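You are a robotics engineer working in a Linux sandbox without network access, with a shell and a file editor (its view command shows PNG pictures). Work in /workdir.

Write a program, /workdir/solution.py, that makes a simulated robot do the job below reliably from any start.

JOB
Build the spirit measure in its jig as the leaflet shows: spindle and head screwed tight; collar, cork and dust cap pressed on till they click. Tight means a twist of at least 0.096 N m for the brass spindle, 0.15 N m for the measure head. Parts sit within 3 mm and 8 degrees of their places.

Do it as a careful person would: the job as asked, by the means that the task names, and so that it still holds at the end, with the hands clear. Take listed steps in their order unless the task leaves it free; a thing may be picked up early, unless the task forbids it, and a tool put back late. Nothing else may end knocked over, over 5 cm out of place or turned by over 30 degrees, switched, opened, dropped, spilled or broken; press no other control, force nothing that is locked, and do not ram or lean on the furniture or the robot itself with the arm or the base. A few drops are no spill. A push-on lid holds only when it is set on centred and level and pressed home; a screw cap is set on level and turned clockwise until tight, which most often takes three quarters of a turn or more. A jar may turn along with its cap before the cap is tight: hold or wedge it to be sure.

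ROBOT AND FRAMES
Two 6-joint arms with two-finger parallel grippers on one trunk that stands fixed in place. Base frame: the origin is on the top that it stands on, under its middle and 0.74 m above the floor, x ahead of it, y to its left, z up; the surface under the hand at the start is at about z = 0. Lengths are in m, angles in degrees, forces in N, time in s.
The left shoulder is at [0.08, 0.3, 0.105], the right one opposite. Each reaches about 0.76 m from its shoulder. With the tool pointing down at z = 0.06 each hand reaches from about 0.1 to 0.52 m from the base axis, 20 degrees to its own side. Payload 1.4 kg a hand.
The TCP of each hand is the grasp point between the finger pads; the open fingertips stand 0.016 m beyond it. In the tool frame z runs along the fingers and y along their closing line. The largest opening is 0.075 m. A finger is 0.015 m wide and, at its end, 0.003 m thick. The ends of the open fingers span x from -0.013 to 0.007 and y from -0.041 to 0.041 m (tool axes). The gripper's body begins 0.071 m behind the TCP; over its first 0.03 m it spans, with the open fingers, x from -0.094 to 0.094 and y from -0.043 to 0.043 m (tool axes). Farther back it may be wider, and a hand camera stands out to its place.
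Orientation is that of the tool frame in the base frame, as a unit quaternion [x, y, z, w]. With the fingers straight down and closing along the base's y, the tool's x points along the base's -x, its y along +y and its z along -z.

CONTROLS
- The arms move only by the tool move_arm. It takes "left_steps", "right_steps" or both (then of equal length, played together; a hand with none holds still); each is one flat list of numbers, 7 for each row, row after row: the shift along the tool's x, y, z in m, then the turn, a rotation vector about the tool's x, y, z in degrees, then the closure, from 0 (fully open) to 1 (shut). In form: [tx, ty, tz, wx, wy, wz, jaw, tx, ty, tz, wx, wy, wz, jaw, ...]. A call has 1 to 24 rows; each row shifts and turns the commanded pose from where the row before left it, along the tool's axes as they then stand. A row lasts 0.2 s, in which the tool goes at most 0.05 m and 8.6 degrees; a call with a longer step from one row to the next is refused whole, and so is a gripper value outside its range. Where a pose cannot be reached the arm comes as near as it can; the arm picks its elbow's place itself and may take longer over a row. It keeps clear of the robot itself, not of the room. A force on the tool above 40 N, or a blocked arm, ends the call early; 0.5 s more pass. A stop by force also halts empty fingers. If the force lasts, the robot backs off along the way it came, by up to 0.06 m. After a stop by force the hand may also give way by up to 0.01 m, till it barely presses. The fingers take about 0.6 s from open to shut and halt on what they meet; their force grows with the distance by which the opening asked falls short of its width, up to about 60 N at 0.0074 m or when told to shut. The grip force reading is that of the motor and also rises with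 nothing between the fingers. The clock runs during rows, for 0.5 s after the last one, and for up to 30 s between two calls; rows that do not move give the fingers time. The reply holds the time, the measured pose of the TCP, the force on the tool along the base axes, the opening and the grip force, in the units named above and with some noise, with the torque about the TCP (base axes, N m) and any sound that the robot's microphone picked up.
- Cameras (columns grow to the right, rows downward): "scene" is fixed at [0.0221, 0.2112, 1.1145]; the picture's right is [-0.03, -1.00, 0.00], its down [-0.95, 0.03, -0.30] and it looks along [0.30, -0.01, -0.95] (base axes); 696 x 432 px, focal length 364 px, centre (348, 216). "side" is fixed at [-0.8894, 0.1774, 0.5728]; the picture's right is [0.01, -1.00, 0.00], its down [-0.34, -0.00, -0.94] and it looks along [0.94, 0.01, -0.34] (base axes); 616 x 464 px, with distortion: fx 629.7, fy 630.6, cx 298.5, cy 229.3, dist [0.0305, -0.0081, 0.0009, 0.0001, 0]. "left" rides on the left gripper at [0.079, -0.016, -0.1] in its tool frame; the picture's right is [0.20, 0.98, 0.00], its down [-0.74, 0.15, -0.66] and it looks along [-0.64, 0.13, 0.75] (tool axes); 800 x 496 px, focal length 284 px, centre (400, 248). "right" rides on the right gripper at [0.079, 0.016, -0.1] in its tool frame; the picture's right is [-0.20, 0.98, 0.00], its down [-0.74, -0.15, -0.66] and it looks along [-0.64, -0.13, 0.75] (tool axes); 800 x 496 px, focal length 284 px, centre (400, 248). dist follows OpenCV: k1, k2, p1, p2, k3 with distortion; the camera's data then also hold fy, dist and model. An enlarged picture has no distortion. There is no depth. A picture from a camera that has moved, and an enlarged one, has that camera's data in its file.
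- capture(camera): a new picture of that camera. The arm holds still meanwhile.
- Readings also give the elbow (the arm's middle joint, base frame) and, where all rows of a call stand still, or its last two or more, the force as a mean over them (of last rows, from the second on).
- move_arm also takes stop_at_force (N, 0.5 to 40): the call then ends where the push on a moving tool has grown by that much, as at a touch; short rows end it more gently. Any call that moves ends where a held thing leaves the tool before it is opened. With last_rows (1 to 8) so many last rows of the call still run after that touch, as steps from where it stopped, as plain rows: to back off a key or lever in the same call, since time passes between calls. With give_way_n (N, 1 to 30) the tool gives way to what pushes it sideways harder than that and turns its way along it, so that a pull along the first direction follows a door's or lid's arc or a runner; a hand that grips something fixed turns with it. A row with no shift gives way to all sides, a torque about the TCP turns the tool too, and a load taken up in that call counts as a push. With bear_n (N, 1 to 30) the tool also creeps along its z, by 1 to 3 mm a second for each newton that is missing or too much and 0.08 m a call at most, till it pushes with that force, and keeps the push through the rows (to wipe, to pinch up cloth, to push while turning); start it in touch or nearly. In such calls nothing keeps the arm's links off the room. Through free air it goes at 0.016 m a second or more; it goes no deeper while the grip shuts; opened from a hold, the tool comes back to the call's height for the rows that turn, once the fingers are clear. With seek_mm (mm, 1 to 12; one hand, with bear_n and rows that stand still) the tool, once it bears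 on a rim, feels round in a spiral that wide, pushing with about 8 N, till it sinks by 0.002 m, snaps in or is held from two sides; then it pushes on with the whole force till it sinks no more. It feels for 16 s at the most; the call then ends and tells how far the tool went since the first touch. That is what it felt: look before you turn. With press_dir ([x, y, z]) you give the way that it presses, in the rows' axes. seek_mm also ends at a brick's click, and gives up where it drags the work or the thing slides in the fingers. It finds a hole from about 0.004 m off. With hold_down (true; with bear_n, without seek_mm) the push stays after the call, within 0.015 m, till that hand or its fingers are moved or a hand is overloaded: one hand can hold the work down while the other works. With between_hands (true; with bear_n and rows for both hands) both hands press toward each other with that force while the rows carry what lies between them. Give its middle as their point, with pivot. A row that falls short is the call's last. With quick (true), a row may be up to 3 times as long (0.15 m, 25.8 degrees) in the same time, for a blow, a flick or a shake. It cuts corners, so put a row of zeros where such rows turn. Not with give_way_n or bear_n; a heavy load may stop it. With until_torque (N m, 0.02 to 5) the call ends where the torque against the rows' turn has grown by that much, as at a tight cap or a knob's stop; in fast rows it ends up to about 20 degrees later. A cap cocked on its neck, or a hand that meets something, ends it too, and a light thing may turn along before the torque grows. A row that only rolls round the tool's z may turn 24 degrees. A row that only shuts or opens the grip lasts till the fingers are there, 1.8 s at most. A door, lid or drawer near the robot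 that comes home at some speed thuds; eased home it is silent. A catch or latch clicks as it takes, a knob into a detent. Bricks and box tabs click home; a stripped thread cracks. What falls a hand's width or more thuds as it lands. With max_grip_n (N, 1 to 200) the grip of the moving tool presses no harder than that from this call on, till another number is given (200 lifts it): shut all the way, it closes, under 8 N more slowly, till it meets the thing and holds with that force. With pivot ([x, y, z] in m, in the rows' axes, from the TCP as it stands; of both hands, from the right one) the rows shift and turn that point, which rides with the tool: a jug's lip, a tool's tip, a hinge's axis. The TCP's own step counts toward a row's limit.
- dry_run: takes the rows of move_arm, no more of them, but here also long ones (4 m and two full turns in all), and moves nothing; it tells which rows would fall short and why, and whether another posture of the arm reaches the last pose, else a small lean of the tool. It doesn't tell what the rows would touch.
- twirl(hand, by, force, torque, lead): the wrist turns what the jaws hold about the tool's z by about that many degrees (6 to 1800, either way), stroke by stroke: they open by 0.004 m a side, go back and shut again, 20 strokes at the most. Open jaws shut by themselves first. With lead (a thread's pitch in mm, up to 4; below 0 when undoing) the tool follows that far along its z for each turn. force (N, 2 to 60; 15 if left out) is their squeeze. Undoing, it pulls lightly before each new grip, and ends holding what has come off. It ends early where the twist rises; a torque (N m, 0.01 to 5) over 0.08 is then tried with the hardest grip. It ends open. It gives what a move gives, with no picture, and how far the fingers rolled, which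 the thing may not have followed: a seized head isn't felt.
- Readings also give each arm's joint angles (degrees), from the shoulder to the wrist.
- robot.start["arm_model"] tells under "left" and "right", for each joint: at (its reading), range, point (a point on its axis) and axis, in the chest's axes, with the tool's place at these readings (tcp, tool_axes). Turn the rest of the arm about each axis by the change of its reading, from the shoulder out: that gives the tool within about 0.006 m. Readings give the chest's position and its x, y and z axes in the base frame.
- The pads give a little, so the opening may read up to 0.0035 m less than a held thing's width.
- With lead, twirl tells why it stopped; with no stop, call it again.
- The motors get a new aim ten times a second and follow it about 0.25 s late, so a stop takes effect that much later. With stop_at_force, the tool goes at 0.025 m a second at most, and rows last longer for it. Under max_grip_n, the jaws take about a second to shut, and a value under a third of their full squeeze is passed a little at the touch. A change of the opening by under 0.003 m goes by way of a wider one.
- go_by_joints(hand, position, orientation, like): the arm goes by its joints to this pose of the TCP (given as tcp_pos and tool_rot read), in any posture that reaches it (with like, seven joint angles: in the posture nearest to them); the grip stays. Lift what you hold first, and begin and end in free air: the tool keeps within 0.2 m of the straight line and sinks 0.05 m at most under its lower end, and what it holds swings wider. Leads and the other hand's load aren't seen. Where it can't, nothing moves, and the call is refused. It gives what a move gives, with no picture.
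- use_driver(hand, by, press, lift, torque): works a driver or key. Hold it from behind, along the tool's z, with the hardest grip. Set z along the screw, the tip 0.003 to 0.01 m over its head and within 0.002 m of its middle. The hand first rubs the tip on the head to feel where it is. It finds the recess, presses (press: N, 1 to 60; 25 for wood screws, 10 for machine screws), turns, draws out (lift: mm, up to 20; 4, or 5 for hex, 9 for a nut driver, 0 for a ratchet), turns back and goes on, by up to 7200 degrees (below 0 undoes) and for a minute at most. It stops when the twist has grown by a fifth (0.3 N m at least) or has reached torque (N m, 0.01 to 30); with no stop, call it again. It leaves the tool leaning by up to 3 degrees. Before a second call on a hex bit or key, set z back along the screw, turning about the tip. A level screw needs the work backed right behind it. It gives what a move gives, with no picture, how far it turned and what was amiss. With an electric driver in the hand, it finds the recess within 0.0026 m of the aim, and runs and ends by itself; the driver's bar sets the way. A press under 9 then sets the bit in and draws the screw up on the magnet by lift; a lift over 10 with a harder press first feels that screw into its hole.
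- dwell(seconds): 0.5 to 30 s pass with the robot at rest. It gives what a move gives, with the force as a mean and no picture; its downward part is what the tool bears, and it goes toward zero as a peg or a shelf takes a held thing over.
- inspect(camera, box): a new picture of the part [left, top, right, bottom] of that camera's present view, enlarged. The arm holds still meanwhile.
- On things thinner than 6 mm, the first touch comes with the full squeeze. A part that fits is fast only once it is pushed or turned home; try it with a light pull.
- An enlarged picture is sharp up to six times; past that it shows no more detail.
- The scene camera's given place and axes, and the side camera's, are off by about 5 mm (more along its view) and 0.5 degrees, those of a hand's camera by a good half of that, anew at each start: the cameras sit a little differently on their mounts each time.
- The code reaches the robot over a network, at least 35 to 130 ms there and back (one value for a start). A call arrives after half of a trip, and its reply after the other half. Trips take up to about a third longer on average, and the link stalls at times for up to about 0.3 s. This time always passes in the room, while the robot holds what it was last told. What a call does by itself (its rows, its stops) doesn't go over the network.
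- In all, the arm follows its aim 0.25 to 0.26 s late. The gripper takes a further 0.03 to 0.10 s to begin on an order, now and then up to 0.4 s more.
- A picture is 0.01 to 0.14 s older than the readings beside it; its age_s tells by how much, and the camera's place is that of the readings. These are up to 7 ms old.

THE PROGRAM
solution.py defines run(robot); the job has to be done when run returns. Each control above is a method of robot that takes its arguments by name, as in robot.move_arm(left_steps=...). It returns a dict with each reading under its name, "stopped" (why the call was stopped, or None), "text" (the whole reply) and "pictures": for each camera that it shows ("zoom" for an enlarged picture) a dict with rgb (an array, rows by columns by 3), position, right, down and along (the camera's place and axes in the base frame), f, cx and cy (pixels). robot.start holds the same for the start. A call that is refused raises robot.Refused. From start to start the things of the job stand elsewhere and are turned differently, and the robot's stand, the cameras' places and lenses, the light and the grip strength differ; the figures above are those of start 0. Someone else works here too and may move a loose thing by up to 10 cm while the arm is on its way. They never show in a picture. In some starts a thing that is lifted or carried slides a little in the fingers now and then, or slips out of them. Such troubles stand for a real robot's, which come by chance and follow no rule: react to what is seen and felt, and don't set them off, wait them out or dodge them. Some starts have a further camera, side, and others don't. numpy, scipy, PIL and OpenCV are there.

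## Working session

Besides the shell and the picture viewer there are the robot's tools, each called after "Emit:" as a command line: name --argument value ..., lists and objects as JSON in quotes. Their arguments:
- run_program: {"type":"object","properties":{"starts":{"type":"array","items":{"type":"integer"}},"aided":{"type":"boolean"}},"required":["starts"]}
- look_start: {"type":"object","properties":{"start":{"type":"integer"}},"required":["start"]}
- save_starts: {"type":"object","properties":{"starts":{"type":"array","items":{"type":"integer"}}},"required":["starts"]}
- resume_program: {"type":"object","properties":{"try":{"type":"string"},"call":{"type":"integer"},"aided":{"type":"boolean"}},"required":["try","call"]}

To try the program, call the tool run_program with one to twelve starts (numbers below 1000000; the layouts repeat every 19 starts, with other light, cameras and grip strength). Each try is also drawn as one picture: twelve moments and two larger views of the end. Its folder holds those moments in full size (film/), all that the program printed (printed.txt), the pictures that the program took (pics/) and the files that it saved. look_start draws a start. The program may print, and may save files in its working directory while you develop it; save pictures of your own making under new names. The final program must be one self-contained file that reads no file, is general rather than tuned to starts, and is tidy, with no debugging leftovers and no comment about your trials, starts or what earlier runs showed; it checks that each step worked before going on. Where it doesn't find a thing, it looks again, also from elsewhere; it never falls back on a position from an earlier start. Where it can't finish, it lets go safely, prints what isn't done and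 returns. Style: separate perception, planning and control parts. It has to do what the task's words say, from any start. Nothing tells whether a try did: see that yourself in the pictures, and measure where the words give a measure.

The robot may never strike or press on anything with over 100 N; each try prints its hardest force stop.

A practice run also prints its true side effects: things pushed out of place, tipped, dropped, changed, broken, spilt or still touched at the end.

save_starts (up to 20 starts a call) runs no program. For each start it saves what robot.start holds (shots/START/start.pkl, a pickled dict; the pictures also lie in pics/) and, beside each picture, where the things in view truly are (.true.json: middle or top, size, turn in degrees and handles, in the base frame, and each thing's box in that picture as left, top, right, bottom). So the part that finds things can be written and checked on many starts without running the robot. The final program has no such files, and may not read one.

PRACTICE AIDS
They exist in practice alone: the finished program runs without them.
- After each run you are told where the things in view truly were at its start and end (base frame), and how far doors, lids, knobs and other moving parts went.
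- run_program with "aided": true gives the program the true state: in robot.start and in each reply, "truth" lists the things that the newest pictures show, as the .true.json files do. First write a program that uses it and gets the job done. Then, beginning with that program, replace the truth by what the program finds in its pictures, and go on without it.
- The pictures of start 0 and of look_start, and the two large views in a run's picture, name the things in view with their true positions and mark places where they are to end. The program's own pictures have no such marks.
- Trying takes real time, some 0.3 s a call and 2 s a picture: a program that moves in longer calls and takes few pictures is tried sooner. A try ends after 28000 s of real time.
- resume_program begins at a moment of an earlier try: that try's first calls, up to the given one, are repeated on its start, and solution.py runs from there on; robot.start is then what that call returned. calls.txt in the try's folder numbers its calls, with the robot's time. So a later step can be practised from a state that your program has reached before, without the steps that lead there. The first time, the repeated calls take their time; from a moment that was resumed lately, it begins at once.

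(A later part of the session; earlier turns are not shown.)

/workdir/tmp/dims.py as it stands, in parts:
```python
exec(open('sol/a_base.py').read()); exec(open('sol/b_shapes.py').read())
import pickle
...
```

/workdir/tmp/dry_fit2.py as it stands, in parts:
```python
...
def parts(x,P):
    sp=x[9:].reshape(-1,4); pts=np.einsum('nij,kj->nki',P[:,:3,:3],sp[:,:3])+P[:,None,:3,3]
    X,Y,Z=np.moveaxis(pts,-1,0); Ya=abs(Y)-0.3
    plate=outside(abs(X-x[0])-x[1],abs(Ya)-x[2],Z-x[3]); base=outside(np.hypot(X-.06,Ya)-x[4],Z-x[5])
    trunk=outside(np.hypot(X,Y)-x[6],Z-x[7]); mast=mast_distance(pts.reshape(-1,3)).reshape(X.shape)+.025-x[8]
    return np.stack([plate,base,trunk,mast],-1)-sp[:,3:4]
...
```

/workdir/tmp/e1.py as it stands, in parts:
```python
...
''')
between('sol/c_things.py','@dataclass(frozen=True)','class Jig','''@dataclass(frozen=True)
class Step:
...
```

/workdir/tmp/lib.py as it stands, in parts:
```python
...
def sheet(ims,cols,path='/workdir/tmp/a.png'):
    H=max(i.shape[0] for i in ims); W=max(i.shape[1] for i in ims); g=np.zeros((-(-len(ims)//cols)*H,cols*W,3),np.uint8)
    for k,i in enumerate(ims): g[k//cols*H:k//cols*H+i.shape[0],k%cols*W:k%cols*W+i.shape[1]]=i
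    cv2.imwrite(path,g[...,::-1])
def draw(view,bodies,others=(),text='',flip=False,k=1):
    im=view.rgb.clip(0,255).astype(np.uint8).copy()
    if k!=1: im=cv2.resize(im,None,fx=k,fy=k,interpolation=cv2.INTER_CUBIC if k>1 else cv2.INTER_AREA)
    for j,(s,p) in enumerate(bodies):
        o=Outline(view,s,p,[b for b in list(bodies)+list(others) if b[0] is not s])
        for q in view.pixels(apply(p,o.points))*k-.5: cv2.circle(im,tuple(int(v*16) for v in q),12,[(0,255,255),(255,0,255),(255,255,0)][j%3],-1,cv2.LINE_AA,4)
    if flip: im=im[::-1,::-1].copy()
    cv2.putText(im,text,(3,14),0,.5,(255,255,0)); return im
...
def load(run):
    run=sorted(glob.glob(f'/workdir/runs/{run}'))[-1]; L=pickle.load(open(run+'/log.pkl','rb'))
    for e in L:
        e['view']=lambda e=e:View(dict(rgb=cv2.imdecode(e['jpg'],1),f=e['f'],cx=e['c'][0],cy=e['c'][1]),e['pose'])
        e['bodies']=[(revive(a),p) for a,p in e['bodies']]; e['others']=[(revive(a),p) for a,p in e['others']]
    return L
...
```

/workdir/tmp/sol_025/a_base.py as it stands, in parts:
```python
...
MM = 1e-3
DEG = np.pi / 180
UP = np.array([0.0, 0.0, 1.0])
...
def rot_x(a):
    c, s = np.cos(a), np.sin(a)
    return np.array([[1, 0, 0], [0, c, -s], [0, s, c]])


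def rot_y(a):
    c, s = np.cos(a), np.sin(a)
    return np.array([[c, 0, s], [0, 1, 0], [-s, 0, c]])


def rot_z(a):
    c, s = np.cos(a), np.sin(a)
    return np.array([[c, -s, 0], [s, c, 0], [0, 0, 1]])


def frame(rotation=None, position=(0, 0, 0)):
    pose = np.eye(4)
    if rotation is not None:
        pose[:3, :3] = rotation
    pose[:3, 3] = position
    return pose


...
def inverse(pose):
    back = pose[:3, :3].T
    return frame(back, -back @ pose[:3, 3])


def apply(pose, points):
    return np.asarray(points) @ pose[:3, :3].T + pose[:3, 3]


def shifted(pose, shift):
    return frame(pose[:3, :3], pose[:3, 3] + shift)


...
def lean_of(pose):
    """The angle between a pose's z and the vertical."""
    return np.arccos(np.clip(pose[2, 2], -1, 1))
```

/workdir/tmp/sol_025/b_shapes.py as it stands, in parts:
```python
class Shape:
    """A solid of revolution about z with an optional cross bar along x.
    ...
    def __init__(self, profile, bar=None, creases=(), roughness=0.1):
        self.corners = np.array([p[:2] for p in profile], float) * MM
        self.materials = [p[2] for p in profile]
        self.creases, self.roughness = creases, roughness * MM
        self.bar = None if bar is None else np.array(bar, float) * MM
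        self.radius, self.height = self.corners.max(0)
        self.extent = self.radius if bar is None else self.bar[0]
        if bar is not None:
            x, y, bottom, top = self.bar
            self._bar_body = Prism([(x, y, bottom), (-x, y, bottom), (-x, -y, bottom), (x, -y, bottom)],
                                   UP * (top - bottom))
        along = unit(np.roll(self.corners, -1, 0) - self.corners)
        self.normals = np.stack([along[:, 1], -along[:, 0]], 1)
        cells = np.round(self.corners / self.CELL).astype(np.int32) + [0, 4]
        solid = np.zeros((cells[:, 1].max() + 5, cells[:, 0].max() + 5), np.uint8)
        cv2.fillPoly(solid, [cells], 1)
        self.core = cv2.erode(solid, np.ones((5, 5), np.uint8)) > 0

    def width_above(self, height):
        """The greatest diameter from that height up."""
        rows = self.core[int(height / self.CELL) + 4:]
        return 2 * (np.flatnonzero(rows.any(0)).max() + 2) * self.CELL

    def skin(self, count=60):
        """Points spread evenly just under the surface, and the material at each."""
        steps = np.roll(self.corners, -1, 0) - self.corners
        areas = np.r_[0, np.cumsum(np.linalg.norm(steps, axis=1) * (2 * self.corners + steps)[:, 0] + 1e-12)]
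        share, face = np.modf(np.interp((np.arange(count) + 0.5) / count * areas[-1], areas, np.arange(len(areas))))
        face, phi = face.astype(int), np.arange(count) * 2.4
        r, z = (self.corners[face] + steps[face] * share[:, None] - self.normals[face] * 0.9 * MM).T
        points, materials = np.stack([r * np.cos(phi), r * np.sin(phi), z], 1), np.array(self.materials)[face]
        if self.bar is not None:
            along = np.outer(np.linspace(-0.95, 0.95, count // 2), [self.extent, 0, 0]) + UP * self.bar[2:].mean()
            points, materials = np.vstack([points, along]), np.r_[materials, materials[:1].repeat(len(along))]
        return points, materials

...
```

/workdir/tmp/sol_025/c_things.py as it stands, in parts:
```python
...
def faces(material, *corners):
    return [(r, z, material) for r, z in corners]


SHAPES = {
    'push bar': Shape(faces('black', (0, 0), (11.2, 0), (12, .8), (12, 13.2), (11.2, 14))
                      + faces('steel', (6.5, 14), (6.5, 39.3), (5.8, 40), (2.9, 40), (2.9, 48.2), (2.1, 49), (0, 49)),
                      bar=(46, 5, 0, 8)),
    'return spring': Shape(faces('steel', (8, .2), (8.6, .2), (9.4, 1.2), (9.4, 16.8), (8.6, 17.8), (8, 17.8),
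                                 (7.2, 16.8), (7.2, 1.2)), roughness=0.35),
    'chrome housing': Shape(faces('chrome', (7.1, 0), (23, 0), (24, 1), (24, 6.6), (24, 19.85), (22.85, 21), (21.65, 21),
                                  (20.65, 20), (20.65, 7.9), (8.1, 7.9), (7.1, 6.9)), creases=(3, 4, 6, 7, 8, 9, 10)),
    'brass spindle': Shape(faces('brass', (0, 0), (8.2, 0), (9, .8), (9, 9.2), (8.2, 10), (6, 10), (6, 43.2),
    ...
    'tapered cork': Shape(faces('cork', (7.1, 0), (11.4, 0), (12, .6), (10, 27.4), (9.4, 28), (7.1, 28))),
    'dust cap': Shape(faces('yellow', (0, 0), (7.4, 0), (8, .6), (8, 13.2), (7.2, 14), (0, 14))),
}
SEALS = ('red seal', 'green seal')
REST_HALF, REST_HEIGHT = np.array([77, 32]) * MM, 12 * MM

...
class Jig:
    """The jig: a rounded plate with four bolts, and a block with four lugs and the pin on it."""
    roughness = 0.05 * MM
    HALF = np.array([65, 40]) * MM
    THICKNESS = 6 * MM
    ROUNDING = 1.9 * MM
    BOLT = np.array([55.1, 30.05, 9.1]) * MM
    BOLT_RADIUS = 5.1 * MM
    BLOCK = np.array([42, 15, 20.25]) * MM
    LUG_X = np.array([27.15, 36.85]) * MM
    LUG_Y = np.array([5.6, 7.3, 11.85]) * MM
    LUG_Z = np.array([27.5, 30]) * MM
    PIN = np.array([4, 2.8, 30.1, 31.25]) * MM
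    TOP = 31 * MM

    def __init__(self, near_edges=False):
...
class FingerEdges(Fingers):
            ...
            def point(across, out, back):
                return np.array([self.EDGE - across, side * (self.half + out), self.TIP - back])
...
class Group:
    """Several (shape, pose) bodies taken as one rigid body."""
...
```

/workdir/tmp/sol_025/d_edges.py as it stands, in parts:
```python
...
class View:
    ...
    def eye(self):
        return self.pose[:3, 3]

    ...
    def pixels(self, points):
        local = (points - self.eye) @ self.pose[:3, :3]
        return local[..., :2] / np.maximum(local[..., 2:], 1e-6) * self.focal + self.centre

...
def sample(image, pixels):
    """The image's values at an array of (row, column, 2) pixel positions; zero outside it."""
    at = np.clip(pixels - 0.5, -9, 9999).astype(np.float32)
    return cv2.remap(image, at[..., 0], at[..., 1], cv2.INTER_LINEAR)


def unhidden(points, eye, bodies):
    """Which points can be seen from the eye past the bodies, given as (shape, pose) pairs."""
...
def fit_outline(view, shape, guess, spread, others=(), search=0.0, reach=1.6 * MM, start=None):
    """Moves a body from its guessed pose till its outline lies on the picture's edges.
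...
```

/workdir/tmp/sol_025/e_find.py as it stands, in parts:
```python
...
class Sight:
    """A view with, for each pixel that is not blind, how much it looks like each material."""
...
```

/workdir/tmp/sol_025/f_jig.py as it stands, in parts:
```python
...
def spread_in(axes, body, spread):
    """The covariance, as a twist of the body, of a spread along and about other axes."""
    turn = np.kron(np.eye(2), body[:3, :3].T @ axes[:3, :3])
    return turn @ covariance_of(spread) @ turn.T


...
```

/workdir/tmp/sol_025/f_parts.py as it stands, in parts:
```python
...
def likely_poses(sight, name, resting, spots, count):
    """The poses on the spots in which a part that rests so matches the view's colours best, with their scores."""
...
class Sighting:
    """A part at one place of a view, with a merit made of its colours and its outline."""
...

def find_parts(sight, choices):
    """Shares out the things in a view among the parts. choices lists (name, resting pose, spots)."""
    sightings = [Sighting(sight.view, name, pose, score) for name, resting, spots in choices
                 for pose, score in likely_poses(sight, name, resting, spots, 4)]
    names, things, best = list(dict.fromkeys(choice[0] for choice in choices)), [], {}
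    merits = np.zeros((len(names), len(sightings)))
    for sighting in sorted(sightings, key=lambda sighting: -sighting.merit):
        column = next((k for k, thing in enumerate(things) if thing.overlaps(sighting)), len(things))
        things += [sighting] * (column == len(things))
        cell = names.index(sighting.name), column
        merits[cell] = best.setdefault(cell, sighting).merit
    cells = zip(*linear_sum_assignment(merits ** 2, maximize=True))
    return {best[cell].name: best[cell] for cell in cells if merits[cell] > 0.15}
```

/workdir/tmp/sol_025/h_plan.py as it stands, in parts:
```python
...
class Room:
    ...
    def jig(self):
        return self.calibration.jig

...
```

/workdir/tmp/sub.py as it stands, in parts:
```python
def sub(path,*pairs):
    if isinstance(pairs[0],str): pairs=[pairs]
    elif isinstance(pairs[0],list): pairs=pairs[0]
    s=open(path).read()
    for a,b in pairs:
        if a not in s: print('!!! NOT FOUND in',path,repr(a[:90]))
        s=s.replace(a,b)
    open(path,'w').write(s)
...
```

View /workdir/tmp/a.png

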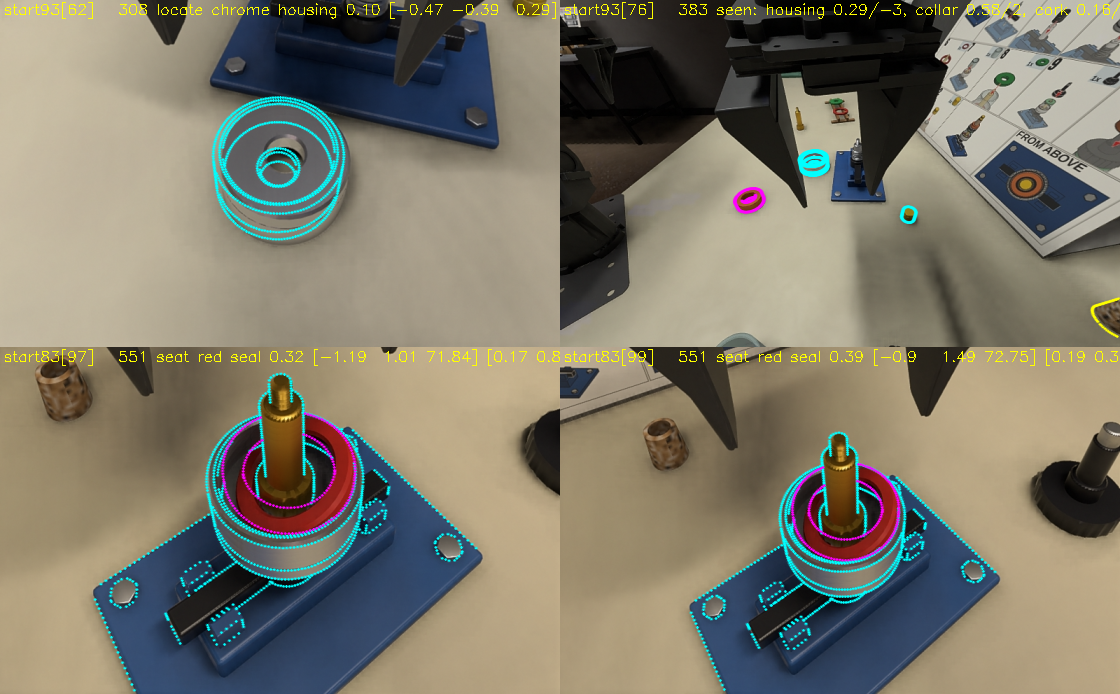

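```bash
cd /workdir; cat > tmp/edit.py <<'EOF'
exec(open('/workdir/tmp/sub.py').read())
# ---- shapes
sub('sol/b_shapes.py', '''        rows = self.core[int(height / self.CELL) + 4:]
''', '''        rows = self.core[int(np.clip(height, 0, self.height - 1 * MM) / self.CELL) + 4:]
''')
sub('sol/b_shapes.py', '''    def skin(self, count=60):''', '''    def middle(self, pose):
        return apply(pose, UP * self.height / 2)

    def about(self, middle, rotation):
        """The pose with its middle at that point."""
        return frame(rotation, middle) @ frame(None, -UP * self.height / 2)

    def lowest(self, pose):
        """The height of its lowest point."""
        lean = lean_of(pose)
        return pose[2, 3] + (self.corners @ [-np.sin(lean), np.cos(lean)]).min()

    def laid(self, rotation, level=0.0):
        """The pose in which it touches that level with its middle over the origin."""
        pose = self.about(np.zeros(3), rotation)
        return shifted(pose, UP * (level - self.lowest(pose)))

    def skin(self, count=60):''')
sub('sol/a_base.py', '''    return np.arccos(np.clip(pose[2, 2], -1, 1))
''', '''    return np.arccos(np.clip(pose[2, 2], -1, 1))


def stands(pose):
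    return lean_of(pose) < 6 * DEG


def leaning(lean, direction=0.0):
    """The rotation that leans z so far in that direction and keeps x level."""
    return rot_z(direction) @ rot_y(lean) @ rot_z(np.pi / 2)
''')
sub('sol/c_things.py', '''    'dust cap': Shape(faces('yellow', (0, 0), (7.4, 0), (8, .6), (8, 13.2), (7.2, 14), (0, 14))),
}
SEALS = ('red seal', 'green seal')
''', '''    'dust cap': Shape(faces('yellow', (0, 9.5), (5.1, 9.5), (5.1, 0), (7.4, 0), (8, .6), (8, 13.2), (7.2, 14), (0, 14)),
                      creases=(2,)),
}
SEALS = ('red seal', 'green seal')
REVERSIBLE = ('return spring', 'sight tube', 'copper collar', *SEALS)
# The leans, in degrees, in which the parts can come to rest once they have fallen over.
FALLEN = {'push bar': (102,), 'return spring': (90,), 'chrome housing': (90, 180), 'brass spindle': (95,),
          'red seal': (), 'sight tube': (90,), 'green seal': (), 'measure head': (90, 109), 'copper collar': (90,),
          'tapered cork': (94, 180), 'dust cap': (90, 180)}
''')
sub('sol/c_things.py', "creases=(3, 4, 6, 7, 8, 9, 10))", "creases=(0, 3, 4, 6, 7, 8, 9, 10))")

# ---- finding
sub('sol/f_parts.py', '''def find_parts(sight, choices):
    """Shares out the things in a view among the parts. choices lists (name, resting pose, spots)."""
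    sightings = [Sighting(sight.view, name, pose, score) for name, resting, spots in choices
                 for pose, score in likely_poses(sight, name, resting, spots, 4)]
''', '''def find_parts(sight, choices, mistaken=()):
    """Shares out the things in a view among the parts.

    choices lists (name, resting pose, spots), and mistaken (name, place) where a part has been sought in vain.
    """
    sightings = [Sighting(sight.view, name, pose, score) for name, resting, spots in choices
                 for pose, score in likely_poses(sight, name, resting, spots, 4)]
    sightings = [sighting for sighting in sightings if sighting.merit > 0.45 or not any(
        name == sighting.name and np.linalg.norm(SHAPES[name].middle(sighting.pose) - place) < 0.02
        for name, place in mistaken)]
''')
open('sol/f_parts.py', 'a').write('''

def all_rotations(name):
    """Rotations that are spread over all the ways in which a part can lie."""
    for lean in np.arange(0, 91 if name in REVERSIBLE else 181, 18) * DEG:
        count = max(round(18 * np.sin(lean)), 1 if SHAPES[name].bar is None else 5)
        yield from (leaning(lean, direction) for direction in np.arange(count) * 2 * np.pi / count)


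class Attitude:
    """A fit of a part that may lie in any way. Its merit grows with the outline and the colours that it explains."""

    def __init__(self, sight, name, guess, others, search):
        shape, view = SHAPES[name], sight.view
        middle = frame(None, UP * shape.height / 2)
        turn = np.diag([0, 0, 0, 1, 1, 0.01 if shape.bar is None else 1]) * 12 * DEG
        spread = spread_in(np.eye(4), guess, [search + 2 * MM] * 2 + [5 * MM, 0, 0, 0]) + turn ** 2
        fit = fit_outline(view, Group([(shape, inverse(middle))], shape.roughness), guess @ middle, spread, others,
                          search, 2.5 * MM)
        self.pose, self.support, self.points = fit.pose @ inverse(middle), fit.support, fit.points
        points = apply(self.pose, shape.skin()[0])
        points = points[unhidden(points, view.eye, others)]
        likeness = sight.likeness(shape.materials[0])
        self.colour = sample(likeness, view.pixels(points)[None]).mean() if len(points) > 8 else 0.0
        self.merit = self.support ** 2 * np.sqrt(fit.points) * (0.2 + self.colour)


def find_attitude(sight, name, middles, others, search):
    """The pose of a part that lies in any way with its middle near one of the points, or None."""
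    shape = SHAPES[name]
    found = [Attitude(sight, name, shape.about(middle, rotation), others, search)
             for middle in middles for rotation in all_rotations(name)]
    for count in (8, 3):
        found = sorted(found, key=lambda attitude: -attitude.merit)[:count]
        found += [Attitude(sight, name, shape.about(shape.middle(attitude.pose), attitude.pose[:3, :3] @ flip), others, 0)
                  for attitude in found for flip in (np.eye(3), rot_x(np.pi))]
    best = max(found, key=lambda attitude: attitude.merit)
    note('attitude', name, best.support, best.points, best.colour, best.merit, 'lean', lean_of(best.pose) / DEG, shape.middle(best.pose) * 1000, 'low', shape.lowest(best.pose) * 1000, view=sight.view, bodies=[(shape, best.pose)], others=others); LOG[-1]['middles'] = middles, search
    if best.support < 0.4 or best.colour < 0.15:
        return None
    if name in REVERSIBLE and lean_of(best.pose) > np.pi / 2:
        return shape.about(shape.middle(best.pose), best.pose[:3, :3] @ rot_x(np.pi))
    return best.pose
''')
sub('sol/c_things.py', '''    roughness = 0.05 * MM
    bar = None

    def __init__(self, bodies):
        self.bodies = list(bodies)
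''', '''    bar = None

    def __init__(self, bodies, roughness=0.05 * MM):
        self.bodies, self.roughness = list(bodies), roughness
''')
EOF
cp -r sol tmp/sol_025b; python tmp/edit.py
cat > tmp/t_att.py <<'EOF'
exec(open('/workdir/tmp/lib.py').read())
LOG=[{}]; R=[]
def note(*w,view=None,bodies=(),others=()):
    print(*[round(x,2) if isinstance(x,float) else x for x in w]); R.append(draw(view,bodies,others,flip=True,k=.7))
L=load('025_start93'); e=L[62]; v=e['view'](); n='chrome housing'
t=time.time(); find_attitude(Sight(v,np.zeros(v.rgb.shape[:2],np.uint8)),n,[SHAPES[n].middle(e['bodies'][0][1])],e['others'],15*MM); print(time.time()-t)
e=L[66]; v=e['view'](); jig=e['bodies'][0][1]
t=time.time(); find_attitude(Sight(v,np.zeros(v.rgb.shape[:2],np.uint8)),n,[apply(jig,UP*h) for h in (.065,.078)],e['others']+[e['bodies'][0]],12*MM); print(time.time()-t)
L=load('025_start83'); n='red seal'
for i in (97,99):
    e=L[i]; v=e['view'](); jig=e['bodies'][0][1]
    t=time.time(); p=find_attitude(Sight(v,np.zeros(v.rgb.shape[:2],np.uint8)),n,[apply(jig,UP*h) for h in (.066,.078)],e['others']+[e['bodies'][0]],12*MM); print(time.time()-t, jig[:3,3])
sheet(R,2)
EOF
python tmp/t_att.py
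```

```text
attitude chrome housing 0.69 299 0.8239759 8.41 lean 178.23 [358.12 234.37   9.65] low -1.56
6.526580333709717
attitude chrome housing 0.36 290 0.24245952 0.98 lean 116.64 [396.2  169.43  51.06] low 25.41
17.963711977005005
attitude red seal 0.74 150 0.7162135 6.22 lean 25.61 [ 400.75 -170.51   69.83] low 59.23
5.477967977523804 [ 0.4  -0.17 -0.  ]
attitude red seal 0.73 153 0.7546027 6.28 lean 154.69 [ 400.73 -170.51   69.85] low 59.34
5.827598571777344 [ 0.4  -0.17 -0.  ]
```

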